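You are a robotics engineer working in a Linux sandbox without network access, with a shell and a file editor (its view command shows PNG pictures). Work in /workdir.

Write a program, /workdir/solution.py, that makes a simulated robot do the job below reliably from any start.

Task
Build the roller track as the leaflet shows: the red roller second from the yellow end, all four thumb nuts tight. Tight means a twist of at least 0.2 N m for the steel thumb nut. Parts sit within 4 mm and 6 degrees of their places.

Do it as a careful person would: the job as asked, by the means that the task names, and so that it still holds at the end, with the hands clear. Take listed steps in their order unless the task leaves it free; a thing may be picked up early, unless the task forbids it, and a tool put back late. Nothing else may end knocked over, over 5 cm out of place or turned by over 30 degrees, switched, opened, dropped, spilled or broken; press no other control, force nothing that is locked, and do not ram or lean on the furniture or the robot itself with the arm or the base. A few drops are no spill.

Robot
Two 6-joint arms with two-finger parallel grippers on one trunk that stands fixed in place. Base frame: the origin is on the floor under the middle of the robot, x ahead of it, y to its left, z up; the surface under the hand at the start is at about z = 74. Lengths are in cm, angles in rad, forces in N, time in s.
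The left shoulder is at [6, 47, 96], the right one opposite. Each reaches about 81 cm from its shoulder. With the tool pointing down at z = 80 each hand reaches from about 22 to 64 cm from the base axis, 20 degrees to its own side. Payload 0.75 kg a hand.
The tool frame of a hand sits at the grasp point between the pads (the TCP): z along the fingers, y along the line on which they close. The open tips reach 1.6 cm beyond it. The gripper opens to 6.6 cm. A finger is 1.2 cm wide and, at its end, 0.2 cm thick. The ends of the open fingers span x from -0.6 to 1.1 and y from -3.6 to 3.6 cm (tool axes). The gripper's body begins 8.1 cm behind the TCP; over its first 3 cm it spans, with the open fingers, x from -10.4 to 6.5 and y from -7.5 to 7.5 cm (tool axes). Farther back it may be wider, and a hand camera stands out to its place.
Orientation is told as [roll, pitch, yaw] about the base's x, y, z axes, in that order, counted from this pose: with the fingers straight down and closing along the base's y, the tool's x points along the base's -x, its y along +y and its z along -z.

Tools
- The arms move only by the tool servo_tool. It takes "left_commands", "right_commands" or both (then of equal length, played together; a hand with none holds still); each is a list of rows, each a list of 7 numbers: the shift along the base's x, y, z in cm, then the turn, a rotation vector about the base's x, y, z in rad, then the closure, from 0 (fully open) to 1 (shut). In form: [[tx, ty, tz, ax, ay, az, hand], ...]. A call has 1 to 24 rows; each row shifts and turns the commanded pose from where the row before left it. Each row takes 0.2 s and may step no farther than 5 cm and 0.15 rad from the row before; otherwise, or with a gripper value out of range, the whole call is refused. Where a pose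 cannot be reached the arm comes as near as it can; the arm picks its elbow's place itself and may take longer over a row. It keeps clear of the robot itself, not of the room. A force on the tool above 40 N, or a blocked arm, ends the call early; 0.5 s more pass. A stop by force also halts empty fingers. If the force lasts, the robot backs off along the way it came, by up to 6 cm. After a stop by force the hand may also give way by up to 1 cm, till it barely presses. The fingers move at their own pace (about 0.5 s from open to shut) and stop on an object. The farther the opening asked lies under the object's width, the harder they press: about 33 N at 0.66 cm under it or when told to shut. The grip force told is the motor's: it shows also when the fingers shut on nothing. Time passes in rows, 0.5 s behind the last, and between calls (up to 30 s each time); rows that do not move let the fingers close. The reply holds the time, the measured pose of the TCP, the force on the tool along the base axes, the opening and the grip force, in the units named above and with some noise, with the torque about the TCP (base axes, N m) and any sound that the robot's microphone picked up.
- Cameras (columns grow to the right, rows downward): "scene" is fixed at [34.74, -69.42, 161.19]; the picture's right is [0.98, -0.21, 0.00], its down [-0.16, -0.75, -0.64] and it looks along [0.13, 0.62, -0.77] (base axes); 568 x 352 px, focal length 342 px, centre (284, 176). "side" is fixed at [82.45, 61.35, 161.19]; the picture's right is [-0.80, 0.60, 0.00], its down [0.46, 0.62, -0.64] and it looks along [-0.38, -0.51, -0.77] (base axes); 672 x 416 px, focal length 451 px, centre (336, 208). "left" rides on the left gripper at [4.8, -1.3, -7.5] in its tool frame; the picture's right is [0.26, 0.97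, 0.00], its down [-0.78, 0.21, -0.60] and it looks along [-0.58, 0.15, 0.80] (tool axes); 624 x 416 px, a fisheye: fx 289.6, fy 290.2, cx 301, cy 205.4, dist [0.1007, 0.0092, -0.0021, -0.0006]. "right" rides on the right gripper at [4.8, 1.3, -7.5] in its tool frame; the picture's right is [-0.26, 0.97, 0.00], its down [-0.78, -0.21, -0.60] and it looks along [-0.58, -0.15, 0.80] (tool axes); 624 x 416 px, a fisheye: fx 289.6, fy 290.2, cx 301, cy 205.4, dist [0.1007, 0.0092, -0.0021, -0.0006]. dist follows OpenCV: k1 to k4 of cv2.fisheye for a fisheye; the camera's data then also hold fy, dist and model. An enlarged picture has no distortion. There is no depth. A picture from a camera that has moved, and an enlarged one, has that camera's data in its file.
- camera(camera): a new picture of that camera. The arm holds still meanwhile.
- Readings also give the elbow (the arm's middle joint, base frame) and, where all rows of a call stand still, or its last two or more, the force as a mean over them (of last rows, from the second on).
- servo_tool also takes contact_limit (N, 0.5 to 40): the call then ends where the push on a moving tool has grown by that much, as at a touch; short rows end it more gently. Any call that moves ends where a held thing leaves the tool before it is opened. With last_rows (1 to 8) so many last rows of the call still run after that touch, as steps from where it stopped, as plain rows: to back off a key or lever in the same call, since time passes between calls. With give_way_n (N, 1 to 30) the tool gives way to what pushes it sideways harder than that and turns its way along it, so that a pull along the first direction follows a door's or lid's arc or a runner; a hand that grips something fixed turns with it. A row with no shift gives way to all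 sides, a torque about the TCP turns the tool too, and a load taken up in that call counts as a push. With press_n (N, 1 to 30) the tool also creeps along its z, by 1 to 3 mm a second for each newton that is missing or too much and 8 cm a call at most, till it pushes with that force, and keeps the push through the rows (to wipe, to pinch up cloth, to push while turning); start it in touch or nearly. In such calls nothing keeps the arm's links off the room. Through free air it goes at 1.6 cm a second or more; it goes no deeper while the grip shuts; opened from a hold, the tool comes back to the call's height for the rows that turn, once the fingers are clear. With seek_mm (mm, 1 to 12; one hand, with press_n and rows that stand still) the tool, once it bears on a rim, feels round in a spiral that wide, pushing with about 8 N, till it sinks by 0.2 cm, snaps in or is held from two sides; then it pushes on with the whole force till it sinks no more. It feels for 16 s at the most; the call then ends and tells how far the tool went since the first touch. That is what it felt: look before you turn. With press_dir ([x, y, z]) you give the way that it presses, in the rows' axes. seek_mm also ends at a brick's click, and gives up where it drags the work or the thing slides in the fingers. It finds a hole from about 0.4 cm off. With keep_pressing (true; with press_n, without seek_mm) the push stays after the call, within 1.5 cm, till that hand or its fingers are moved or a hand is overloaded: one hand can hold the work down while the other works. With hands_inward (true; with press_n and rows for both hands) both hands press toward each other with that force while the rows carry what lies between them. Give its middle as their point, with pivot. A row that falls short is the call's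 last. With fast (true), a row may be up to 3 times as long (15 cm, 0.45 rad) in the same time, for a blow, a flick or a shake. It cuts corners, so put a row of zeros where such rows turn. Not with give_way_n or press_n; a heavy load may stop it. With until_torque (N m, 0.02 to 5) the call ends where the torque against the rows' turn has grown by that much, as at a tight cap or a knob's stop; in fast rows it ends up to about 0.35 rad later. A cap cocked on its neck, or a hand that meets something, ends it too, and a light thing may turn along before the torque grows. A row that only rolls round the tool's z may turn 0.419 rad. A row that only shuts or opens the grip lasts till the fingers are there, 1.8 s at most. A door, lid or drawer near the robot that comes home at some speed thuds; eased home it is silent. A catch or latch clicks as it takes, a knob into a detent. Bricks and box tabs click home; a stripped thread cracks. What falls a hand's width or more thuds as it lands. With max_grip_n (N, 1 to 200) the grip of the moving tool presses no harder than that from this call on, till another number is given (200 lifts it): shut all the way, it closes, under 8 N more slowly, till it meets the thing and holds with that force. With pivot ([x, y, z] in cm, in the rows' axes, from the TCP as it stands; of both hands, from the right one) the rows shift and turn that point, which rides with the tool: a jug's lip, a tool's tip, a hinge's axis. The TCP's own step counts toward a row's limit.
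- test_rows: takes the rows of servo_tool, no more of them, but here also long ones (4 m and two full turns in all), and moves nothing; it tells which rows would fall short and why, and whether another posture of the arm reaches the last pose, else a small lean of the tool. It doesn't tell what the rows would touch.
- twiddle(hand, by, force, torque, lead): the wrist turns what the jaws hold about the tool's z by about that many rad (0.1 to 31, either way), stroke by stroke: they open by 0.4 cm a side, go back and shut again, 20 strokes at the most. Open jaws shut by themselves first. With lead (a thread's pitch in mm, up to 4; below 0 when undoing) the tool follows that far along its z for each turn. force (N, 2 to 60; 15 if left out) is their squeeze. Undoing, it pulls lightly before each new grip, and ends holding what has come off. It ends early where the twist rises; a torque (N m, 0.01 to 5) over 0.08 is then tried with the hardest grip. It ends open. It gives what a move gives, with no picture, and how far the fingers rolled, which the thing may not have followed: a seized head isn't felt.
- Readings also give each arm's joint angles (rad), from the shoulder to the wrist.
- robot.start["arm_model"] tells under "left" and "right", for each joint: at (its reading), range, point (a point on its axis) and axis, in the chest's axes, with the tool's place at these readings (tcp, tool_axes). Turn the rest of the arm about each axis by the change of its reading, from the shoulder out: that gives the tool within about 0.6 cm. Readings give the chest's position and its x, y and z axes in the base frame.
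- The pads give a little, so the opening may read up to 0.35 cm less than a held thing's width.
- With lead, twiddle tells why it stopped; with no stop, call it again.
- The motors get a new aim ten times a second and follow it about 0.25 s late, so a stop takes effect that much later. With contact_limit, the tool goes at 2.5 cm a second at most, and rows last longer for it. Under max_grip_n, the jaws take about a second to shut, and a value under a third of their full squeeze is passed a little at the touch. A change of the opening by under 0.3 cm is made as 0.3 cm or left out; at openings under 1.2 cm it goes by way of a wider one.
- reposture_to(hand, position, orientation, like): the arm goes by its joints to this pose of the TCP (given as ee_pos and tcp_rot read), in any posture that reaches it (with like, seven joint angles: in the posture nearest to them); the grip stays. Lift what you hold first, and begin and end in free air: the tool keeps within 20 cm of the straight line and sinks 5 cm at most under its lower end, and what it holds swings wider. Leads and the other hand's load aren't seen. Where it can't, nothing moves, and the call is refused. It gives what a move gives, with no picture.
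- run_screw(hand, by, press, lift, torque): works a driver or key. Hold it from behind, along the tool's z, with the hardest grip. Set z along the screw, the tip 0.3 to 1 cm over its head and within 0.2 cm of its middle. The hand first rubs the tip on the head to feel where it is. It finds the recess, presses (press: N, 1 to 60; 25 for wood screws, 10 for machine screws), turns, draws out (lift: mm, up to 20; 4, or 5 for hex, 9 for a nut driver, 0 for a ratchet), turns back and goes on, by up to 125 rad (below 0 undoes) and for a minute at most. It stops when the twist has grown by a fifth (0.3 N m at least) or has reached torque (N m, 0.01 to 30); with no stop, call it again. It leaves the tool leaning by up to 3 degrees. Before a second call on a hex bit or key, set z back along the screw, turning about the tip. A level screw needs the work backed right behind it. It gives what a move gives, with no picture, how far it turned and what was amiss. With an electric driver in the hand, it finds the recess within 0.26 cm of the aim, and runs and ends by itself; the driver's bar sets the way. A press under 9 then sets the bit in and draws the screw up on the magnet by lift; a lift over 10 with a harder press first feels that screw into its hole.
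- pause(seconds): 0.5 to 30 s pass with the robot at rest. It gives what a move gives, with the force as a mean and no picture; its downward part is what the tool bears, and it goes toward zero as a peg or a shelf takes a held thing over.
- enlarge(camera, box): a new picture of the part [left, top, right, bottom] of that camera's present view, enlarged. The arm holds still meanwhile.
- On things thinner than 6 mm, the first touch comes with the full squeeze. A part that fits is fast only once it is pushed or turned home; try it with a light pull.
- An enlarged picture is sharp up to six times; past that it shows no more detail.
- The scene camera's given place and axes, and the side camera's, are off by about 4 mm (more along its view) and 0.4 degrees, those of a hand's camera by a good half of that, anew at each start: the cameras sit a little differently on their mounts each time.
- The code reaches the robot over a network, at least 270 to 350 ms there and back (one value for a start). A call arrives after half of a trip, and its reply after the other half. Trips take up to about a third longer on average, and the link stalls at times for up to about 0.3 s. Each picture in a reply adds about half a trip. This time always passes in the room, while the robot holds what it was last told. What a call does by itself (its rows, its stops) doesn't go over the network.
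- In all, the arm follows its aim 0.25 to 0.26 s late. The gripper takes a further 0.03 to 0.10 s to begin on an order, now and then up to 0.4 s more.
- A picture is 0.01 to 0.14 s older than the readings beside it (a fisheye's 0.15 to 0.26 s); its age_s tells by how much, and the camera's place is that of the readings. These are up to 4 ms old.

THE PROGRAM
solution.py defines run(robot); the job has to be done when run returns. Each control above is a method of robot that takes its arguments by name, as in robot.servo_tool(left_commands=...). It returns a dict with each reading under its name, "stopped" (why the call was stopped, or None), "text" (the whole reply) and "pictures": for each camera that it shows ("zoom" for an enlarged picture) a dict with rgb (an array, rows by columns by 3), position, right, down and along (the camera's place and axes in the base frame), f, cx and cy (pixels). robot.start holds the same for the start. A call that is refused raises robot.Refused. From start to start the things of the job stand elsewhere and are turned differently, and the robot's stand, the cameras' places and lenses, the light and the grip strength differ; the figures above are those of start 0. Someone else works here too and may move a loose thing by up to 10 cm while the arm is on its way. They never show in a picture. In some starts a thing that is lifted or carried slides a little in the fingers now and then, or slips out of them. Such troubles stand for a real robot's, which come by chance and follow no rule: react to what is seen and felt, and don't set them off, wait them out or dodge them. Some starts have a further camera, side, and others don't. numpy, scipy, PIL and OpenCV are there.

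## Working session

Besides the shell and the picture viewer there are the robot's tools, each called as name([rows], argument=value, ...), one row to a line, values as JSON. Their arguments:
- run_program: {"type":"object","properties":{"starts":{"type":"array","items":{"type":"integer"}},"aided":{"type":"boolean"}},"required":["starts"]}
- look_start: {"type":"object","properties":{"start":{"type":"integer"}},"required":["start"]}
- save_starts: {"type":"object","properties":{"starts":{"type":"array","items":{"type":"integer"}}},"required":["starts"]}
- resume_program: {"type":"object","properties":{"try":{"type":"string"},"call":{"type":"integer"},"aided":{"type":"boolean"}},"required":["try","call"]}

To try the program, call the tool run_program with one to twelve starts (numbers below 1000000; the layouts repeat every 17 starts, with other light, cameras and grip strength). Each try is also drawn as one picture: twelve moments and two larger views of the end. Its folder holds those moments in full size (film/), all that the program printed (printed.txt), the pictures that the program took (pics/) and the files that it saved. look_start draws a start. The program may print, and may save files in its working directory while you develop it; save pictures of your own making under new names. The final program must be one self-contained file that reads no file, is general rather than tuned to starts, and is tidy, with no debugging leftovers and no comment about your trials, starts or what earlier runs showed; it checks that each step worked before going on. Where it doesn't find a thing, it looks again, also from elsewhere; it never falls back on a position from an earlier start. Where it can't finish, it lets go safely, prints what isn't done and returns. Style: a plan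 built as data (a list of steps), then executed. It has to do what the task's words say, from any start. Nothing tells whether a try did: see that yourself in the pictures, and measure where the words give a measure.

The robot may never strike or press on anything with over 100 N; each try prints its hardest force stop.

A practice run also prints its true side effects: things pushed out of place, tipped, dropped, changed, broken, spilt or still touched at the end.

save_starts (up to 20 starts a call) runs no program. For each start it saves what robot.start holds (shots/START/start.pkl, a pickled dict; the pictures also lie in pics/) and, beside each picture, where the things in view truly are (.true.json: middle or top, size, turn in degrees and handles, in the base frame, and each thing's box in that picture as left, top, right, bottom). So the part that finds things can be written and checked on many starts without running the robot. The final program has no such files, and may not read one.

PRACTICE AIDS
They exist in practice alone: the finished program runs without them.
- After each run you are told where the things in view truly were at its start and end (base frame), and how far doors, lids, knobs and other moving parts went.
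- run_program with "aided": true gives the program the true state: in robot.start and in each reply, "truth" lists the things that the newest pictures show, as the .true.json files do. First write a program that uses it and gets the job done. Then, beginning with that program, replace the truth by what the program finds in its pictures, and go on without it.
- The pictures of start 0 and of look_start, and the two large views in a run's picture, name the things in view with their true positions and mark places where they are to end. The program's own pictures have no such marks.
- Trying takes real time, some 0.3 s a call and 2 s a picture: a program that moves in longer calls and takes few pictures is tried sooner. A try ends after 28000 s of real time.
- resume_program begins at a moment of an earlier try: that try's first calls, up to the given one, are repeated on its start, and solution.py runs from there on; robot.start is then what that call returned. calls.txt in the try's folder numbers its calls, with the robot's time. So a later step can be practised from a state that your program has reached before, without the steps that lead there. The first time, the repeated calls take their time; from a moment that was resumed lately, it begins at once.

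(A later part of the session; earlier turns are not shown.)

```bash
cd /workdir/dev && cat src/e_bench.py
```

```text
# ---------------------------------------------------------------- the table and what lies on it

CELL, CORNER, GRID = 0.25, np.array([14.0, -72.0]), (260, 576)
CLEARANCE = 1.8
CELL_PLACES = np.stack(np.meshgrid(*[np.arange(count) * CELL for count in GRID], indexing="ij"), axis=-1) + CORNER


@dataclass(eq=False)
class Part:
    kind: Kind
    seat: np.ndarray            # its place in the frame's axes
    placed: np.ndarray = None   # where it lies, once it has been found
    held: np.ndarray = None     # its pose in the tool's axes, while it is in a hand
    holder: Arm = None          # the arm that last took it
    taken: np.ndarray = None    # the tool's pose when it did
    opening: float = None       # what the opening read then
    mounted: bool = False
    tight: bool = False


def misplacement(kind, placed, wanted):
    """How far a part lies from a place, and by what angle; turns that leave it as it is do not count."""
    axes = (0, 2) if kind.round_about is None else (kind.round_about,)
    return np.linalg.norm((placed - wanted)[:3, 3]), \
        max(np.linalg.norm(np.cross(placed[:3, axis], wanted[:3, axis])) for axis in axes)


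def cell_values(grid, points):
    cells = np.clip(np.round((points[..., :2] - CORNER) / CELL).astype(int), 0, np.subtract(GRID, 1))
    return grid[cells[..., 0], cells[..., 1]]


def footprint(placed, length, width):
    corners = np.array([(1, 1, 0), (1, -1, 0), (-1, -1, 0), (-1, 1, 0)]) * (length / 2, width / 2, 0)
    return carry(placed, corners)[:, :2]


def paint(grid, corners, value):
    cells = np.round((corners - CORNER)[:, ::-1] / CELL * 16).astype(np.int32)
    cv2.fillConvexPoly(grid, cv2.convexHull(cells), value, shift=4)


def distances(taken):
    return cv2.distanceTransform((taken == 0).astype(np.uint8), cv2.DIST_L2, 5) * CELL


def grown(mask, margin):
    return distances(mask) <= margin


def despeckled(mask, cells):
    return cv2.morphologyEx(mask.astype(np.uint8), cv2.MORPH_OPEN, np.ones((cells, cells)))


def hand_points(opening):
    """Points on the underside of the fingers and of the gripper's body, in the tool's axes."""
    rise, along, out = (axis.ravel() for axis in np.meshgrid(np.linspace(0, 6.5, 14), np.linspace(-1, 1, 5), (0, 1)))
    finger = np.c_[0.28 + along * (0.6 + 0.28 * rise), opening / 2 + out * (0.2 + 0.37 * rise), FINGERTIP - rise]
    body = np.stack(np.meshgrid(np.arange(-10.5, 7, 0.7), np.arange(-7.7, 8, 0.7), -7.3), axis=-1).reshape(-1, 3)
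    return np.concatenate([finger, finger * (1, -1, 1), body])


def clear_rise(tool, least, heights):
    """How high above a pose the wide open hand clears all things."""
    points = carry(tool, hand_points(FULL_OPENING + 1))
    return max(least, np.max(cell_values(heights, points) - points[:, 2]) + 1.0)


@dataclass
class Hold:
    """A way to carry a part: the tool's poses where it takes the part and where it leaves it."""
    cost: float
    hand: str
    take: np.ndarray
    leave: np.ndarray


class Bench:
    """What is known of the table: its extent, what stands fixed on it, the frame and the parts."""

    def __init__(self, calibration):
        self.calibration = calibration
        self.parts = [Part(kind, seat) for kind, seats in LEAFLET.items() for seat in seats]
        self.table = np.zeros(GRID, np.uint8)
        self.ground = np.full(GRID, TABLE, np.float32)
        self.lane = np.zeros(GRID, np.uint8)
        self.way = None

    def lying(self, but=None):
        return [part for part in self.parts
                if part is not but and part.held is None and self.place_of(part) is not None]

    def missing(self):
        return [part for part in self.parts if self.place_of(part) is None]

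    def loose(self, kind):
        return [part for part in self.parts if part.kind is kind and not part.mounted]

    def map_ground(self, bare, dark):
        """Notes what is neither bare table, nor the frame, nor a part: the roller rests and the leaflet."""
        movable, near = np.zeros(GRID, np.uint8), np.zeros(GRID, np.uint8)
        paint(movable, footprint(self.calibration.frame(), 2 * FRAME_LENGTH, 2 * FRAME_OUTER), 1)
        for part in self.lying():
            on_rest = part.kind.round_about == 0 and not part.mounted and np.mean(cell_values(
                dark, carry(part.placed, np.array([(x, y, 0) for x in (-3, 0, 3) for y in (-2.3, 2.3)])))) > 0.4
            paint(near if on_rest else movable, footprint(self.place_of(part), *part.kind.size[:2]), 1)
        rests = despeckled((dark | near) & ~grown(movable, 0.3), 13)
        taken = despeckled(~bare & ~grown(movable, 2.5) | grown(rests, 0.2), 5) > 0
        leaning = np.where(grown(rests, 4) | grown(movable, 4), 0, 1.7 * (CELL_PLACES[..., 0] - 64))
        self.ground = (TABLE + (taken | (self.table == 0)) * np.maximum(leaning, 0.7)).astype(np.float32)

    def seat_of(self, part):
        """Where a part rests on the frame; a nut that has not been screwed down rests on top of the thread."""
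        return shifted(self.calibration.frame() @ part.seat, (part.kind is NUT and not part.tight) * THREAD * Z)

    def place_of(self, part):
        return self.seat_of(part) if part.mounted else part.placed

    def heights(self, without=None):
        """How high things stand on each cell."""
        frame, grid = self.calibration.frame(), np.full(GRID, TABLE, np.float32)
        blocks = [(TABLE + WALL_TOP, footprint(frame @ pose(side * STUD_Y * Y), 34, 2.3)) for side in (-1, 1)]
        blocks += [(TABLE + PIN_TOP, footprint(frame @ pose((x, y, 0)), 1, 1))
                   for x in (-BAR_X, BAR_X) for y in (-PIN_Y, PIN_Y)]
        blocks += [(TABLE + BAR_TOP, footprint(frame @ pose(x * X), 2.4, 15)) for x in (-BAR_X, BAR_X)]
        blocks += [(TABLE + STUD_TOP, footprint(frame @ pose((x, y, 0)), 0.9, 0.9))
                   for x in (-STUD_X, STUD_X) for y in (-STUD_Y, STUD_Y)]
        for part in self.lying(without):
            placed, (length, width, height) = self.place_of(part), part.kind.size
            if part.kind.round_about == 0:
                blocks += [(placed[2, 3] + up * height, footprint(placed, long * length, wide * width)) for
                           up, wide, long in ((0.1, 0.95, 0.85), (0.35, 0.65, 0.85), (0.5, 0.3, 0.85), (0.12, 0.25, 1))]
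            else:
                hull = carry(placed, part.kind.hull())
                blocks.append((hull[:, 2].max(), hull[:, :2]))
        for height, corners in sorted(blocks, key=lambda block: block[0]):
            paint(grid, corners, height)
        return np.maximum(grid, self.ground * self.table)

    @staticmethod
    def propped(kind, placed, heights):
        """The pose in which a long part, let down over a place, comes to rest on what stands there."""
        along, slopes = np.linspace(-0.5, 0.5, 50) * kind.size[0], np.linspace(-0.4, 0.4, 81)
        under = cell_values(heights, carry(placed, along[:, None] * X)) - TABLE
        under = under - (kind.round_about == 0) * (np.abs(along) > 7.1) * (1.5 - AXLE_RADIUS)
        rises = np.max(under - slopes[:, None] * along, axis=1)
        pitch = rotation(np.cross(placed[:3, 0], Z) * np.arctan(slopes[rises.argmin()]))
        return pose(placed[:3, 3] + rises.min() * Z, pitch @ placed[:3, :3])

    def tool_cost(self, hand, tool, heights, points):
        """How awkward a pose is for an arm; infinite if it, or the way down to it, is out of reach."""
        joints = np.array([self.calibration.joints(hand, shifted(tool, rise * Z)) for rise in (0, 4)])
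        wrist = tool[:3, 3] - HAND_LENGTH * tool[:3, 2]
        if np.any(joints < JOINT_LOW) or np.any(joints > JOINT_HIGH) or (wrist[0] < 20 and abs(wrist[1]) < 27):
            return np.inf
        points = carry(tool, points)
        overlap = max(0.0, np.max(cell_values(heights, points) - points[:, 2]))
        stretch, bend = max(0.0, 0.75 - joints[:, 2].min()), max(0.0, joints[:, 4].max() - 1.75)
        return 2 * stretch + 15 * bend + 0.05 * joints[0, 5] ** 2 + 3 * overlap

    def best_tool(self, hand, kind, placed, grip, heights, points):
        """The least awkward pose of the tool, with its cost, that has this grip on a part that lies so."""
        tools = [(placed @ spin @ grip, lean) for spin, lean in kind.spins()]
        return min(((self.tool_cost(hand, tool, heights, points) + 4 * lean ** 2, tool) for tool, lean in tools),
                   key=lambda option: option[0])

    def hold(self, hand, part, start, target, mounting=False):
        """The best way for a hand to carry a part from one place to another; None if there is none.

        A rail that need not be aimed at the studs is better taken by its middle, where its weight cannot swing it.
        """
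        kind, best, heights = part.kind, None, self.heights(part)
        points = hand_points(kind.size[1] + 1.2), hand_points(kind.size[1] + 0.4)
        steps = 0 if mounting and kind is NUT else 3 if mounting else 5
        offsets = (0, kind.offset / 2, kind.offset) if kind is RAIL and not mounting else (kind.offset,)
        for offset, tilt in itertools.product(offsets, sorted(np.arange(-steps, steps + 1) * 0.12, key=abs)):
            cost, grip, tools = 6 * tilt ** 2 + 0.4 * (offset - offsets[0]), kind.grip(tilt, offset), []
            for placed, fingers in zip((start, target), points):
                if cost < (best.cost if best else 8):
                    extra, tool = self.best_tool(hand, kind, kind.upright(placed), grip, heights, fingers)
                    cost, tools = cost + extra, tools + [tool]
            if cost < (best.cost if best else 8):
                best = Hold(cost, hand, *tools)
        return best

    def best_hold(self, part, start, target, mounting=False):
        holds = [self.hold(hand, part, start, target, mounting) for hand in HANDS]
        return min(filter(None, holds), key=lambda hold: hold.cost, default=None)

    def turning_hold(self, part, lie):
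        """The best way to lift a tipped part and lay it down turned toward upright, or else where it can be turned."""
        kind, heights, holds, tip = part.kind, self.heights(part), [], pose(axes=rotation(lie))
        points, grips = hand_points(np.ptp(kind.hull() @ tip[1, :3]) + 1.0), kind.tipped_grips(lie)
        level, turns = part.placed @ inverse(tip), np.arange(12) * np.pi / 6
        level = level @ pose(axes=rotation(np.pi * (level[2, 2] < 0) * X))
        symmetry = 12 if lie == FLIPPED else 1 if kind is NUT else 2
        alike = [level @ flat(0, 0, turn, 0) @ tip for turn in turns[::12 // symmetry]]

        def laid(spots, lie):
            return [kind.tipped(*spot[:2, 3], heading(level) + turn, lie) for spot in spots for turn in turns]

        def options(hand, places):
            """For each place and each grip: the tool's pose and its cost; and whether the part has room there."""
            tools = np.array([[placed @ grip for grip, _ in grips] for placed in places])
            costs = np.array([[self.tool_cost(hand, tool, heights, points) for tool in row] for row in tools])
            free = [cell_values(heights, carry(placed, kind.hull() * 1.3)).max() < TABLE + 0.1 for placed in places]
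            return tools, costs + [cost for _, cost in grips], np.where(free, 0, np.inf)[:, None]

        for hand in HANDS:
            spots = [part.placed] + self.spots(part, (hand,), 50, False)[6:]
            takes, taking, _ = options(hand, alike)
            turned, turning, turned_room = options(hand, laid(spots, kind.righting.get(lie, UPRIGHT)))
            moved, moving, moved_room = options(hand, laid(spots, lie))
            onward = 3 + np.min(moving + np.min(turning + turned_room, axis=0), axis=1, keepdims=True)
            leaves, leaving = np.r_[turned, moved], np.r_[turning + turned_room, moving + moved_room + onward]
            takes = takes[taking.argmin(axis=0), np.arange(len(grips))]
            swing, travel = (np.linalg.norm((leaves - takes)[..., :2, axis], axis=-1) for axis in (1, 3))
            costs = taking.min(axis=0) + leaving + 0.02 * travel + 0.01 * kind.size[0] * swing
            best = np.unravel_index(costs.argmin(), costs.shape)
            holds.append(Hold(costs[best], hand, takes[best[1]], leaves[best]))
        return min((hold for hold in holds if hold.cost < 12), key=lambda hold: hold.cost, default=None)

    def low_way(self, arm, part, goal):
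        """Poses along the lowest arc on which a held part clears all things, and would not fall off the table."""
        hull = carry(part.held, part.kind.hull())
        sway = np.abs(hull[:, :1]) * (0, 0.06, 0.06 + 0.016 * abs(part.held[0, 3]))
        points = np.r_[hand_points(arm.opening), hull + sway, hull + sway * (1, -1, 1)]
        heights = cv2.dilate(self.heights(), cv2.getStructuringElement(cv2.MORPH_ELLIPSE, (15, 15)))
        inland, lever, ways = distances(self.table == 0), max(14, np.abs(points[:, 0]).max()), []
        for bulge in (0, -4, 4, -8, 8, -13, 13):
            tools = [arm.tool] + arm.arc(arm.tool, goal, 2.0, lever, bulge)
            needed = np.array([tool[2, 3] + CLEARANCE + np.max(cell_values(heights, moved) - moved[:, 2])
                               for tool in tools for moved in [carry(tool, points)]])
            rows = np.arange(len(tools))
            levels = np.max(needed - 2.0 * np.maximum(np.abs(rows[:, None] - rows) - 1, 0), axis=1)
            tools = [shifted(tool, (level - tool[2, 3]) * Z) for tool, level in zip(tools, levels)]
            places = np.array([(tool @ part.held)[:3, 3] for tool in tools])
            cramped = np.maximum(0, 24 - np.linalg.norm(places[:, :2] - SHOULDER[arm.hand][:2], axis=1))
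            near_edge = np.maximum(0, 9 - cell_values(inland, places))
            over_things = cell_values(heights, places) - TABLE
            ways.append((np.sum(places[:, 2] - TABLE + 2 * near_edge + 20 * cramped + 3 * over_things), tools))
        return min(ways, key=lambda way: way[0])[1]

    def in_lane(self, part, placed):
        points = carry(placed, np.linspace(-0.5, 0.5, 20)[:, None] * (part.kind.size[0] - part.kind.size[1]) * X)
        return cell_values(distances(self.lane), points).min() < part.kind.size[1] / 2 + 1.0

    def spots(self, part, hands, reach, off_lane):
        """Free places for a part, the best first, that lie within the reach of these hands."""
        length, width, height = part.kind.size
        taken = np.uint8(np.maximum(self.heights(part), self.ground) > TABLE + 0.1)
        paint(taken, footprint(self.calibration.frame(), 2 * FRAME_LENGTH, 2 * FRAME_OUTER), 1)
        for other in self.lying(part):
            if other.kind.round_about == 0 and not other.mounted:
                paint(taken, footprint(other.placed, other.kind.size[0] + 1, other.kind.size[1] + 2.5), 1)
        room = distances(taken)
        lane_room = distances(self.lane) if off_lane else np.full(GRID, 99.0)
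        x, y, yaw = (axis.ravel() for axis in np.meshgrid(np.arange(24, 60, 1.5), np.arange(-60, 61, 1.5),
                                                          np.arange(12 if length > width else 1) * np.pi / 12))
        middles = np.stack([x, y], axis=1)
        along = np.linspace(-0.5, 0.5, int(length))[:, None] * (length - width)
        points = middles[:, None] + along * np.stack([np.cos(yaw), np.sin(yaw)], axis=1)[:, None]
        gaps = cell_values(room, points) - width / 2
        pinched = np.abs(along[:, 0]) < part.kind.offset + 2.5
        spans = np.array([np.linalg.norm(middles - SHOULDER[hand][:2], axis=1) for hand in hands])
        usable = (gaps.min(axis=1) > 1.0) & (gaps[:, pinched].min(axis=1) > 1.6) & (spans.max(axis=0) < reach) \
            & (spans.min(axis=0) > 24) & (cell_values(lane_room, points).min(axis=1) > width / 2 + 2.3)
        cost = 0.02 * np.linalg.norm(middles - part.placed[:2, 3], axis=1) \
            + 0.3 * np.maximum(spans.max(axis=0) - 54, 0) \
            - 0.5 * np.minimum(gaps.min(axis=1), 2.5) - 0.5 * np.minimum(gaps[:, pinched].min(axis=1), 3.5) \
            - 0.08 * np.minimum(cell_values(distances(self.table == 0), middles), 12)
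        order = [index for index in np.argsort(np.where(usable, cost, np.inf))[:40] if usable[index]]
        return [flat(x[index], y[index], yaw[index], TABLE + height / 2) for index in order[:6] + order[6::6]]

    def plan_drag(self):
        """Finds where upright hands reach all four studs, and a way there that passes the roller rests."""
        start = self.calibration.frame()
        fixed = ((self.ground > TABLE) & (distances(self.table == 0) > 1.5) | ~grown(self.table, 3)).astype(np.uint8)
        room, overhang = distances(fixed), distances(self.table)
        corners = np.c_[footprint(np.eye(4), 2 * FRAME_LENGTH, 2 * FRAME_OUTER), np.zeros(4)]
        rim = np.linspace(corners, np.roll(corners, 1, axis=0), 40).reshape(-1, 3)
        needed = min(0.9, cell_values(room, carry(start, rim)).min() - 0.2)
        square = np.pi / 2 * np.sign(heading(start))
        options = []
        for x, y, yaw in itertools.product(np.arange(31, 43, 0.5), np.arange(-8, 9), np.linspace(-0.18, 0.18, 7)):
            place = flat(x, y, square + yaw)
            studs = carry(place, corners * (STUD_X / FRAME_LENGTH, STUD_Y / FRAME_OUTER, 0))[:, None, :2]
            span = np.linalg.norm(studs - [SHOULDER[hand][:2] for hand in HANDS], axis=2).min(axis=1).max()
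            gap = cell_values(room, carry(place, rim)).min()
            if gap > needed:
                options.append((max(span - 55, 0) ** 2 + 0.05 * (y - 0.5) ** 2 + 40 * yaw ** 2 - min(gap, 4) / 2
                                + 3 * cell_values(overhang, carry(place, corners * 1.1)).max(), place))
        for _, place in sorted(options, key=lambda option: option[0]):
            for share in (0, 0.4, 0.7, 1):
                via = shifted(start, share * (place[0, 3] - start[0, 3]) * X)
                way = [between(*ends, part) for ends in ((start, via), (via, place)) for part in np.linspace(0, 1, 12)]
                if min(cell_values(room, carry(placed, rim)).min() for placed in way) > min(needed, 0.8):
                    self.lane[:] = 0
                    for placed in way:
                        paint(self.lane, carry(placed, corners)[:, :2], 1)
                    self.way = [start, via, place] if share else [start, place]
                    return
        raise Trouble("there is no room to draw the frame nearer")

    def frame_is_near(self):
        if self.way is None or self.lane.any():
            return False
        short_by = np.linalg.norm((self.calibration.frame() - self.way[-1])[:2, 3])
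        return short_by < 2 or any(part.mounted for part in self.parts)

    def target(self, part):
        """Where a part belongs once the frame has been drawn nearer."""
        return (self.way[-1] if self.lane.any() else self.calibration.frame()) @ part.seat

    def ready_cost(self, part, placed):
        """How awkward it is to mount a part straight from a place; infinite if it lies in the frame's way."""
        hold = None if self.in_lane(part, placed) else self.best_hold(part, placed, self.target(part), mounting=True)
        return hold.cost if hold else np.inf

    def next_spot(self, part):
        """Where to lay a part that is not ready: a place to mount it from, or else one where both hands reach."""
        mounter = self.best_hold(part, self.target(part), self.target(part), mounting=True)
        if mounter is None:
            raise Trouble(f"the place of the {part.kind.name} is out of reach")

        def taking_cost(placed):
            hold = self.hold(mounter.hand, part, placed, placed)
            return hold.cost if hold else np.inf

        options, now = [], taking_cost(part.placed)
        for hands, reach, off_lane in ((("left",), 57, True), (("right",), 57, True), (HANDS, 58, True),
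                                       (HANDS, 58, False), (HANDS, 66, False)):
            for spot in self.spots(part, hands, reach, off_lane):
                first = self.best_hold(part, part.placed, spot)
                if first:
                    relay = taking_cost(spot)
                    onward = min(self.ready_cost(part, spot), 2.0 + relay if relay < now - 1.0 else np.inf)
                    options.append((first.cost + onward, spot))
        return min(options, key=lambda option: option[0], default=(np.inf, None))
```

```bash
cd /workdir/dev && cat src/e_overview.py
```

```text
# ---------------------------------------------------------------- finding things

# Blueness and greenness: of the table under white light, and of each colour counted from the table's.
TABLE_TONE = np.array([-0.3, 0.06])
TONES = {"table": (0, 0), "grey": (0.29, -0.05), "red": (-0.53, -0.42), "yellow": (-0.66, 0.31), "blue": (0.92, -0.12)}


def table_tone(samples):
    """The table's tone under the present light: the one by which most samples are either table or grey."""
    def explained(table):
        return sum(np.sum(np.all(np.abs(samples - table - TONES[name]) < (0.06, 0.15), axis=1)) * weight
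                   for name, weight in (("table", 1), ("grey", 0.9)))

    table = max(TABLE_TONE + np.linspace(-0.22, 0.22, 23)[:, None] * (1, 0), key=explained)
    for radius in (0.14, 0.1, 0.06):
        table = np.median(np.r_[[table], samples[np.linalg.norm(samples - table, axis=1) < radius]], axis=0)
    return table


def local_mean(values, weights):
    """The weighted mean round each pixel, taken from farther off where there is no weight nearby."""
    total, weight = (cv2.blur(layer, (71, 71)) + 0.1 * cv2.blur(layer, (211, 211))
                     for layer in (values * weights, weights))
    return total / weight


def box(length, width, x=0.0, y=0.0):
    return lambda along, across: (np.abs(along - x) < length / 2) & (np.abs(np.abs(across) - y) < width / 2)


def band(length, width, inner, outer):
    """The strip round a bar with round ends, between two distances from it."""
    def inside(along, across):
        gap = np.hypot(np.maximum(np.abs(along) - (length - width) / 2, 0), across) - width / 2
        return (gap > inner) & (gap < outer)
    return inside


def match_template(layers, span, yaws, stride=1):
    """For each cell, the best sum over the layers of their mean under their pattern, and the yaw that gives it."""
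    offsets = np.arange(-int(span / CELL / stride), int(span / CELL / stride) + 1) * CELL * stride
    x, y = np.meshgrid(offsets, offsets, indexing="ij")
    scores = []
    for yaw in yaws:
        axes = x * np.cos(yaw) + y * np.sin(yaw), y * np.cos(yaw) - x * np.sin(yaw)
        scores.append(sum(cv2.filter2D(layer[::stride, ::stride], -1, np.float32(inside(*axes) / inside(*axes).sum()),
                                       borderType=cv2.BORDER_REPLICATE) for layer, inside in layers))
    return np.max(scores, axis=0), yaws[np.argmax(scores, axis=0)]


def best_places(kind, scores, yaws, free, count, rise=0.0):
    """The free places with the highest scores, one after the other, each with its score."""
    (length, width, height), scores = kind.size, scores.copy()
    for _ in range(count):
        best = np.unravel_index(np.argmax(scores * free), GRID)
        guess = flat(*CELL_PLACES[best], yaws[best], TABLE + rise + (1.9 if kind.round_about == 0 else height / 2))
        yield scores[best], guess
        paint(scores, footprint(guess, 1.3 * length + 0.5, width + 1.3), 0)


class View:
    """A picture, sorted by colour and laid flat over the table's cells."""

    def __init__(self, picture, camera):
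        self.picture, self.camera, self.layouts = picture, camera, {}
        red, green, blue = np.moveaxis(np.log(picture.rgb + 4), -1, 0)
        tones = np.stack([blue - red, green - (red + blue) / 2], axis=-1)
        rows, columns, weights = self.layout(TABLE)
        middle = (weights > 0) & (np.abs(CELL_PLACES - (45, 0)) < (18, 52)).all(axis=-1)
        table = table_tone(tones[rows[middle], columns[middle]])
        gaps = np.stack([np.linalg.norm((tones - table - tone) * (1, 1.5), axis=-1) for tone in TONES.values()])
        self.masks = {name: (gaps.argmin(axis=0) == index) & (gaps[index] < (0.12 if name == "table" else 0.45))
                      for index, name in enumerate(TONES)}
        brightness = green - local_mean(green, np.float32(self.masks["table"] & (picture.blind == 0)) + 1e-4)
        self.masks["light"] = self.masks["grey"] & (brightness > -0.3)
        self.masks["dark"] = self.masks["grey"] & (brightness < -0.18)

    def layout(self, height):
        """The pixel of each cell at a height, and how well the cell is seen."""
        if height not in self.layouts:
            points = carry(inverse(self.camera), np.dstack([CELL_PLACES, np.full(GRID, height)]))
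            pixels = self.picture.project(points)
            steepness = (self.camera[2, 3] - height) / np.linalg.norm(points, axis=-1)
            weights = self.picture.shows(pixels) * steepness ** 10
            columns, rows = np.moveaxis(np.clip(pixels.round(), 0, self.picture.size - 1).astype(np.int16), -1, 0)
            self.layouts = {height: (rows, columns, np.float32(weights))}
        return self.layouts[height]

    def flat(self, colour, height):
        rows, columns, weights = self.layout(height)
        return self.masks[colour][rows, columns] * weights, weights

    def frame_guess(self):
        """The likeliest place of the frame in this one picture, and its score."""
        def evidence(colour, height):
            shown, weights = self.flat(colour, TABLE + height)
            return np.float32(2 * (shown > 0) - 1.0) * (weights > 0.01)

        layers = [(2 * evidence("grey", WALL_TOP), box(2 * FRAME_LENGTH, 2.3, y=STUD_Y)),
                  (evidence("yellow", BAR_TOP), box(2.4, 2 * FRAME_INNER, BAR_X)),
                  (evidence("grey", BAR_TOP), box(2.4, 2 * FRAME_INNER, -BAR_X)),
                  (evidence("table", 0) * 2, box(24, 8))]
        scores, yaws = match_template(layers, 20, np.arange(72) * np.pi / 36, 3)
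        best = np.unravel_index(scores.argmax(), scores.shape)
        return scores[best] / 6, flat(*CELL_PLACES[::3, ::3][best], yaws[best])


class Overview:
    """Several views taken together."""

    def __init__(self, views):
        self.views = views

    def share(self, colour, height):
        """For each cell at a height, the share of the views that show this colour there."""
        shown, weights = np.sum([view.flat(colour, height) for view in self.views], axis=0)
        return shown / (weights + 1e-6)

    def bare(self):
        """The cells where any view shows the table itself, and the whole extent of the table."""
        bare = np.any([view.flat("table", TABLE)[0] > 0.002 for view in self.views], axis=0)
        sure = despeckled(self.share("table", TABLE) > 0.5, 9)
        labels, extent = cv2.connectedComponents(sure)[1], np.zeros(GRID, np.uint8)
        areas = np.bincount(labels[np.abs(CELL_PLACES[..., 1]) < 45]) * CELL ** 2
        ahead = np.isin(labels, np.flatnonzero(areas > 200)) & (labels > 0)
        if not ahead.any():
            raise Trouble("the table is not seen")
        paint(extent, CELL_PLACES[ahead], 1)
        extent[[0, -1]] = extent[:, [0, -1]] = 0
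        return bare, extent

    def candidates(self, kind, rise=0.0):
        """For each cell, how well a part of this kind with its middle there suits the colours, and its yaw."""
        length, width, height = kind.size
        if kind.round_about == 0:
            core = self.share(kind.colour, TABLE + rise + 2.4)
            layers = [(core, box(12.6, 2.0)), (-core, band(13.2, 3, 0.4, 1.2))]
        else:
            core, table = (self.share(colour, TABLE + rise + height) for colour in (kind.colour, "table"))
            around = table - 1 if kind.colour in ("grey", "dark") else -0.4 * core
            layers = [(core, band(length, width, -2, -0.2)), (around, band(length, width, 0.5, 1.2))]
        count = 1 if kind is NUT else 2 * round(length) + 12
        return match_template(layers, length / 2 + 1.5, np.arange(count) * np.pi / count)
```

```bash
cd /workdir/dev && cat src/f_watch.py
```

```text
# ---------------------------------------------------------------- looking

EMPTY_HEIGHT = 86.5
FRAME_SEEN = 0.52
# Poses of the left hand (x, y, z, pitch) from which it sees its half of the table; the right hand's are mirrored.
OUTER_VIEWS = ((30, 44, 104, 0.35), (40, 44, 104, 0.1), (52, 44, 102, -0.05))
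INNER_VIEWS = ((44, 13, 101, -0.2), (36, 12, 103, 0.05), (30, 12, 104, 0.3))
# Poses from the frame's middle (x, y, z, yaw) that show the errors of the wrist.
FRAME_VIEWS = ((-8, 18, 16, -1.57), (-6, 8, 16, 1.3))


class Watcher:
    """Keeps the calibration and the bench up to date from the pictures of the hand cameras."""

    def __init__(self, robot):
        self.rig = Rig(robot)
        self.calibration = self.rig.calibration
        self.bench = Bench(self.calibration)
        self.calibrated = False
        self.unsure = None      # the part that may or may not be in its seat
        self.doubts = []        # the places where a part may have fallen, and needs a close look

    def camera(self, picture):
        return self.calibration.camera(picture.hand, picture.joints)

    def obstacles(self, picture, but):
        """The shapes that may hide something, with their poses in the camera's axes."""
        view, hand_view = inverse(self.camera(picture)), inverse(self.calibration.mount(picture.hand))
        return [(part.kind.shape, view @ self.bench.place_of(part)) for part in self.bench.lying(but)] \
            + [(part.kind.shape, hand_view @ part.held) for part in self.bench.parts if part.held is not None]

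    def see_frame(self, picture, least=60):
        """Fits the frame, with the bars on it, and corrects the calibration by it.

        Gives the share of its edges that showed, or None if too little of it is in view.
        """
        def locate():
            return inverse(self.camera(picture)) @ self.calibration.frame()

        shape = frame_shape()
        for part in self.bench.parts:
            if part.mounted and part.kind.round_about is None:
                shape.include(part.kind.shape, part.seat)
        obstacles, guess = self.obstacles(picture, None), locate()
        if len(Outline(picture, shape, guess, obstacles).points) < least:
            return None
        looseness = self.calibration.looseness(locate) + spread(0.06, 0.004, inverse(guess))
        fit = search_shape(picture, shape, guess, looseness, obstacles)
        if fit.count and fit.quality < 0.7:
            again = search_shape(picture, shape, fit.placed, looseness, obstacles)
            fit = again if again.quality > fit.quality else fit
        if fit.count and fit.quality < FRAME_SEEN:
            nudged = search_shape(picture, shape, guess, looseness + spread(0.25, 0.012, inverse(guess)), obstacles)
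            if nudged.quality > max(fit.quality + 0.2, FRAME_SEEN):
                fit = nudged
                self.calibration.loosen_frame(0.25, 0.012)
        report("  frame", picture.hand, "q %.2f n %d" % (fit.quality, fit.count), to_twist(inverse(guess) @ fit.placed) * (10, 10, 10, 1e3, 1e3, 1e3))
        picture.fits.append((shape, fit.placed, obstacles))
        if fit.quality >= FRAME_SEEN and fit.count >= 0.8 * least:
            self.calibration.observe(locate, fit)
        return fit.quality

    def check_frame(self, picture):
        """Tells whether the picture confirms the frame's place; raises Trouble if it speaks against it."""
        quality = self.see_frame(picture)
        if quality is not None and quality < 0.3:
            raise Trouble("the frame is not where it was")
        return quality is not None and quality >= FRAME_SEEN

    def see_part(self, picture, part, guess, least=0.5, shift=0.5, rise=0.12):
        """Where a part lies that is thought to be near a pose; None if it is not seen there."""
        kind, camera = part.kind, self.camera(picture)
        guess = inverse(camera) @ guess
        looseness = spread((shift, shift, 0.3 if kind.round_about == 0 else rise),
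                           (0.008, 0.008, 0.001 if kind is NUT else 0.05))
        obstacles = self.obstacles(picture, part) + [(frame_shape(), inverse(camera) @ self.calibration.frame())]
        fit = search_shape(picture, kind.shape, guess, looseness, obstacles)
        report("  part", kind.name, "q %.2f n %d" % (fit.quality, fit.count), to_twist(inverse(guess) @ fit.placed) * (10, 10, 10, 1e3, 1e3, 1e3))
        picture.fits.append((kind.shape, fit.placed, obstacles))
        return kind.upright(camera @ fit.placed) if fit.quality >= least and fit.count >= 30 else None

    @staticmethod
    def holes_shown(picture, kind, placed):
        """The share of the rims of a part's holes that show where they belong; the pose is in the camera's axes."""
        holes = Shape()
        holes.edges = kind.shape.edges[kind.shape.holes]
        outline = Outline(picture, holes, placed, ())
        if len(outline.points) < 8:
            return float(kind.round_about == 0)
        offsets, found = outline.match(2)
        return np.mean(found & (np.abs(offsets) < 1.5))

    def stands_upright(self, picture, kind, placed):
        """Tells whether a part that is seen at a pose shows its holes there, and a nut its smooth face."""
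        placed = inverse(self.camera(picture)) @ placed
        holes = self.holes_shown(picture, kind, placed)
        report("  holes %.2f" % holes)
        if kind is not NUT:
            return holes > 0.7
        upright, flipped = (search_shape(picture, kind.shape, placed @ pose(axes=rotation(angle * Y)),
                                         spread((0.3, 0.3, 0.1), 0.005), enough=0.9).quality for angle in (0, np.pi))
        return holes > 0.93 and upright > flipped + 0.3

    def is_seated(self, pictures, part, least=0.38):
        """Tells whether one of the clearest pictures shows a part in its seat."""
        kind, seat = part.kind, self.bench.seat_of(part)
        run = THREAD * (kind is NUT and not part.tight)
        for picture in self.clearest(pictures, kind, seat)[:3]:
            seen = self.see_part(picture, part, shifted(seat, -run / 3 * Z), least, 0.3, 0.2 + run / 6)
            if seen is not None:
                shift, turn = misplacement(kind, seen, shifted(seat, np.clip(seen[2, 3] - seat[2, 3], -run, 0) * Z))
                report("   seated", kind.name, "%.2f %.3f" % (shift, turn))
                if shift < 0.4 and turn < 0.1:
                    return True
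        return False

    def look_round(self, part):
        """Pictures of a part's place from several sides."""
        place, heights = part.placed[:3, 3], self.bench.heights(part) + part.kind.size[2]
        hand = "left" if place[1] > 0 else "right"
        arm, pictures = self.rig.arms[hand], []
        self.park(self.rig.arms[OTHER[hand]])
        outward = np.arctan2(*(place - SHOULDER[hand])[1::-1])
        for yaw in outward + np.array([-2.4, -0.8, 0.8, 2.4]):
            tool = upright_tool(place, yaw)
            tool = shifted(tool, 3 * tool[:3, 0])
            pictures.append(self.look_from(arm, shifted(tool, clear_rise(tool, 5.5, heights) * Z), 0))
        return pictures

    def guesses(self, part):
        """The ways in which a part may lie near its place: each with a pose, and that pose's covariance."""
        kind, heights, reach = part.kind, self.bench.heights(part), part.kind.size[0] / 2
        for lie in (UPRIGHT, *(lie for lie in kind.righting if lie != ON_END)):
            if kind is NUT:
                count = 1 if lie in (UPRIGHT, FLIPPED) else 12
                places = [kind.tipped(*part.placed[:2, 3], turn * np.pi / 6, lie) for turn in range(count)]
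                shifts, turns = (0.6, 0.6, 0.12), (0.01, 0.01, 0.2 if count > 1 else 0.03)
            else:
                places = [kind.tipped(*carry(flat(*part.placed[:2, 3], heading(part.placed)), aside * Y)[:2],
                                      heading(part.placed) + swing / reach, lie)
                          for aside in (-1.3, 0, 1.3) for swing in (-2, -1, 0, 1, 2)]
                raised = [self.bench.propped(kind, placed, heights) for placed in places]
                places += [placed for placed in raised if placed[2, 3] > places[0][2, 3] + 0.4]
                shifts, turns = (1.2, 0.6, 0.4), (0.12, 0.4 / reach, 0.5 / reach)
            for placed in places:
                yield lie, placed, spread(shifts, turns, inverse(pose(axes=rotation(lie))))

    def examine(self, part):
        """Finds out where a part lies, and tells in which way; None if it is not seen near its place."""
        pictures = self.look_round(part)
        kind, views = part.kind, [inverse(self.camera(picture)) for picture in pictures]
        options, scored = [], []
        for (lie, guess, looseness), (picture, view) in itertools.product(self.guesses(part), zip(pictures, views)):
            fit = search_shape(picture, kind.shape, view @ guess, looseness, draws=800, tries=2)
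            options.append((fit.quality, lie, inverse(view) @ fit.placed))
        for _, lie, placed in sorted(options, key=lambda option: -option[0])[:60]:
            fits = [fit_shape(picture, kind.shape, view @ placed, spread(0.1, 0.03), (3, 2, 1.5))
                    for picture, view in zip(pictures, views)]
            holes = max(self.holes_shown(picture, kind, fit.placed) for picture, fit in zip(pictures, fits))
            scored.append((np.mean([fit.quality for fit in fits]) - 0.4 * (lie == UPRIGHT) * (1 - holes), lie, placed))
        quality, lie, placed = max(scored, key=lambda option: option[0])
        report("  examine", kind.name, ["%.2f" % max([q for q, b, _ in scored if a == b], default=0) for a in (UPRIGHT, *kind.righting)], placed[:3, 3], 100 * placed[2, :3])
        twins = [self.bench.place_of(other) for other in self.bench.lying(part) if other.kind is kind]
        if quality < (0.4 if kind is NUT else 0.58) or any(misplacement(kind, placed, twin)[0] < 1.4 for twin in twins):
            return None
        yaw = heading(placed @ inverse(pose(axes=rotation(lie))))
        part.placed = kind.tipped(*placed[:2, 3], yaw, lie) if kind is NUT else kind.upright(placed)
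        self.doubts.append(placed[:2, 3])
        return lie

    def in_doubt(self, part):
        return any(np.linalg.norm(place - part.placed[:2, 3]) < 2 for place in self.doubts)

    def see_held(self, picture, part):
        """Fits the part in the hand, where it may have slid or swung between the pads, and notes how it sits there."""
        kind, mount, best = part.kind, self.calibration.mount(picture.hand), None
        shape, picture = (nut_face(), picture.unmasked()) if kind is NUT else (kind.shape, picture)
        tries = [(0.0, (0.3, 0.1, 0.25), 0.06), (0.0, (1.0, 0.1, 0.5), 0.25)]
        tries += [(swing, (0.2, 0.1, 0.2), 0.15) for swing in (0.3, -0.3, 0.6, -0.6) if kind is NUT]
        for swing, shifts, turn in tries:
            if best is None or best.quality < 0.65:
                held = pose(PAD, rotation(swing * Y)) @ shifted(part.held, -PAD)
                looseness = spread(shifts, (0.01, turn, 0.02), inverse(held) @ pose(PAD))
                fit = search_shape(picture, shape, inverse(mount) @ held, looseness)
                best = fit if best is None or fit.quality > best.quality + 0.12 else best
        report("  held", kind.name, "q %.2f n %d" % (best.quality, best.count), to_twist(pose(-PAD) @ mount @ best.placed @ inverse(part.held) @ pose(PAD)) * (10, 10, 10, 1e3, 1e3, 1e3), (mount @ best.placed)[:3, 3], "holes %.2f" % self.holes_shown(picture, kind, best.placed))
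        picture.fits.append((shape, best.placed, ()))
        if best.quality < 0.45 or best.count < 15:
            raise Trouble(f"the {kind.name} is not seen in the hand")
        part.held = mount @ best.placed

    def park(self, arm):
        rest = upright_tool((30, 44 * SIDE[arm.hand], 102))
        if (arm.tool[1, 3] * SIDE[arm.hand] < 41) or arm.tool[2, 3] < 98 or arm.tool[0, 3] > 35:
            arm.follow(arm.route(rest, EMPTY_HEIGHT, 4.8))

    def look_from(self, arm, tool, height=90):
        arm.order_opening(FULL_OPENING)
        arm.follow(arm.route(leaned(arm.hand, tool), max(height, EMPTY_HEIGHT), 4.8))
        return arm.look()

    def find_frame(self, pictures):
        """Follows the frame in these pictures, or else searches each of them for it."""
        def shown(picture):
            placed = inverse(self.camera(picture)) @ self.calibration.frame()
            return len(Outline(picture, frame_shape(), placed, ()).points)

        def seen(picture):
            return (self.see_frame(picture, 200) or 0) >= FRAME_SEEN

        first = None
        if self.calibrated:
            self.calibration.loosen_frame(0.2, 0.01)
            first = next(filter(seen, sorted(pictures, key=shown, reverse=True)[:2]), None)
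        if first is None:
            guesses = [(*View(picture, self.camera(picture)).frame_guess(), picture) for picture in pictures]
            for _, placed, picture in sorted(guesses, key=lambda guess: -guess[0])[:4]:
                report("  guess", picture.hand, "%.2f" % _, placed[:2, 3], round(np.degrees(heading(placed))))
                self.calibration.put_frame(placed, 1.5, 0.04)
                if seen(picture):
                    first = picture
                    break
            else:
                raise Trouble("the frame is not found")
        for picture in sorted(pictures, key=shown, reverse=True):
            if picture is not first:
                self.see_frame(picture, 200)

    def find_parts(self, overview, kind, free, pictures):
        """Gives each loose part of a kind a place where one is seen; the leftmost goes to the leftmost seat.

        Returns the places, with their scores, that have the part's colour but do not show its shape.
        """
        def accept(guess, least):
            for picture in self.clearest(pictures, kind, guess)[:2 if least <= 0.5 else 1]:
                placed = self.see_part(picture, parts[0], guess, least)
                if placed is not None:
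                    places.append(placed)
                    paint(free, footprint(placed, length + 1, width + 1.6), 0)
                    return True
            return False

        parts = sorted(self.bench.loose(kind), key=lambda part: self.bench.seat_of(part)[1, 3])
        if not parts:
            return []
        (length, width, _), places, leads = kind.size, [], []
        earlier = [part.placed for part in parts if part.placed is not None]
        for part in parts:
            part.placed = None
        for score, guess in best_places(kind, *overview.candidates(kind), free, len(parts) + 8):
            report("  candidate", kind.name, "%.2f" % score, guess[:2, 3])
            if not accept(guess, max(0.5, 1.27 - score)):
                leads.append((score, guess))
            if len(places) == len(parts):
                break
        for guess in earlier:
            if len(places) < len(parts) and cell_values(free, guess[:3, 3]) and guess[2, 2] > 0.9:
                report("  earlier", kind.name, guess[:2, 3])
                accept(guess, 0.65)
        for part, placed in zip(parts, sorted(places, key=lambda placed: placed[1, 3])):
            part.placed = placed
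        return leads

    def leads_on_frame(self, kind, pictures):
        """The places, with their scores, where the colour of a part shows that lies on the frame or leans on it."""
        near, alike, (length, width, _) = np.zeros(GRID, np.uint8), Shape(), kind.size
        paint(near, footprint(self.calibration.frame(), 2 * FRAME_LENGTH + length, 2 * FRAME_OUTER + length), 1)
        for part in self.bench.lying():
            if part.kind is kind:
                paint(near, footprint(self.bench.place_of(part), length, width + 1), 0)
            if part.kind is kind and part.mounted:
                alike.include(kind.shape, part.seat)
        overview = self.overview(pictures, alike.boxes + FRAME_COLOURS.get(kind.colour, []))
        return [lead for rise in (0.0, 2.0, 4.5)
                for lead in best_places(kind, *overview.candidates(kind, rise), near, 2, rise)]

    def follow_leads(self, part, leads):
        """Takes a close look at the likeliest places for a missing part, which may have fallen and lie in any way."""
        def promise(lead):
            return lead[0] + 0.3 * any(np.linalg.norm(lead[1][:2, 3] - place) < 12 for place in self.doubts)

        tried = [self.bench.place_of(other)[:2, 3] for other in self.bench.lying() if other.kind is part.kind]
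        count = len(tried) + 5
        for score, guess in sorted(leads, key=promise, reverse=True):
            span = min(np.linalg.norm((guess[:3, 3] - shoulder)[:2]) for shoulder in SHOULDER.values())
            if score > 0.4 and span < 64 and all(np.linalg.norm(guess[:2, 3] - place) > 1.5 for place in tried):
                report("  lead", part.kind.name, "%.2f" % score, guess[:3, 3], round(np.degrees(heading(guess))))
                part.placed = guess
                if self.examine(part) is not None:
                    return
                part.placed = None
                tried.append(guess[:2, 3])
                if len(tried) == count:
                    return

    def clearest(self, pictures, kind, placed):
        """The pictures, sorted by how whole and how near they would show a part at a pose."""
        def clearness(picture):
            in_camera = inverse(self.camera(picture)) @ placed
            rim = carry(in_camera, np.c_[footprint(np.eye(4), *kind.size[:2]), np.zeros(4)])
            shown = picture.shows(picture.project(np.linspace(rim[:2], rim[2:], 9)), 8)
            return shown.mean() ** 2 / np.linalg.norm(in_camera[:3, 3])

        return sorted(pictures, key=clearness, reverse=True)

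    def overview(self, pictures, boxes):
        """The pictures taken together, but for what lies in line with some boxes of the frame."""
        cameras, frame = [self.camera(picture) for picture in pictures], self.calibration.frame()
        return Overview([View(picture.without(boxes, inverse(camera) @ frame), camera)
                         for picture, camera in zip(pictures, cameras)])

    def take_stock(self, pictures):
        bench, frame = self.bench, self.calibration.frame()
        if self.unsure and not self.unsure.mounted:
            self.unsure.mounted = self.is_seated(pictures, self.unsure, 0.5)
        top = STUD_TOP if any(part.mounted for part in bench.parts) else WALL_TOP + 0.2
        x, y = FRAME_LENGTH + 0.2, FRAME_OUTER + 0.2
        overview = self.overview(pictures, [((-x, -y, 0), (x, y, top))])
        bare, extent = overview.bare()
        bench.table |= extent
        free = np.uint8(distances(bench.table == 0) > 1)
        paint(free, footprint(frame, 2 * FRAME_LENGTH + 1.5, 2 * FRAME_OUTER + 1.5), 0)
        leads = {kind: self.find_parts(overview, kind, free, pictures)
                 for kind in (RAIL, END_STOP, RED_ROLLER, PLAIN_ROLLER, ENTRY_BLOCK, NUT)}
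        dark = overview.share("dark", TABLE + 0.7) > 0.5
        bench.map_ground(bare, dark)
        for part in bench.missing():
            on_frame = [] if part.kind is NUT else self.leads_on_frame(part.kind, pictures)
            self.follow_leads(part, leads[part.kind] + on_frame)
            bench.map_ground(bare, dark)

    def survey(self):
        """Looks over the whole table with both hands, and again from other places while anything is missing."""
        pictures = []
        for arm in self.rig.arms.values():
            arm.fix_command()
        for shift in (0, 5):
            for hand, arm in self.rig.arms.items():
                self.park(self.rig.arms[OTHER[hand]])
                pictures += [self.look_from(arm, upright_tool((x + shift / 2, (y + shift) * SIDE[hand], z - shift),
                                                              (shift / 10 - 0.26) * SIDE[hand], pitch))
                             for x, y, z, pitch in (OUTER_VIEWS + INNER_VIEWS)[::int(SIDE[hand])]]
            self.find_frame(pictures[-12:])
            if not self.calibrated:
                for picture in self.frame_views(FRAME_VIEWS):
                    self.see_frame(picture)
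                self.calibrated = True
            self.take_stock(pictures)
            if not self.bench.missing():
                return
        raise Trouble("not found: " + ", ".join(part.kind.name for part in self.bench.missing()))

    def frame_views(self, views):
        for hand, arm in reversed(self.rig.arms.items()):
            self.park(self.rig.arms[OTHER[hand]])
            for x, y, z, yaw in views:
                place = self.calibration.frame()[:3, 3] + (x, y * SIDE[hand], z)
                yield self.look_from(arm, upright_tool(place, yaw * SIDE[hand]))
```

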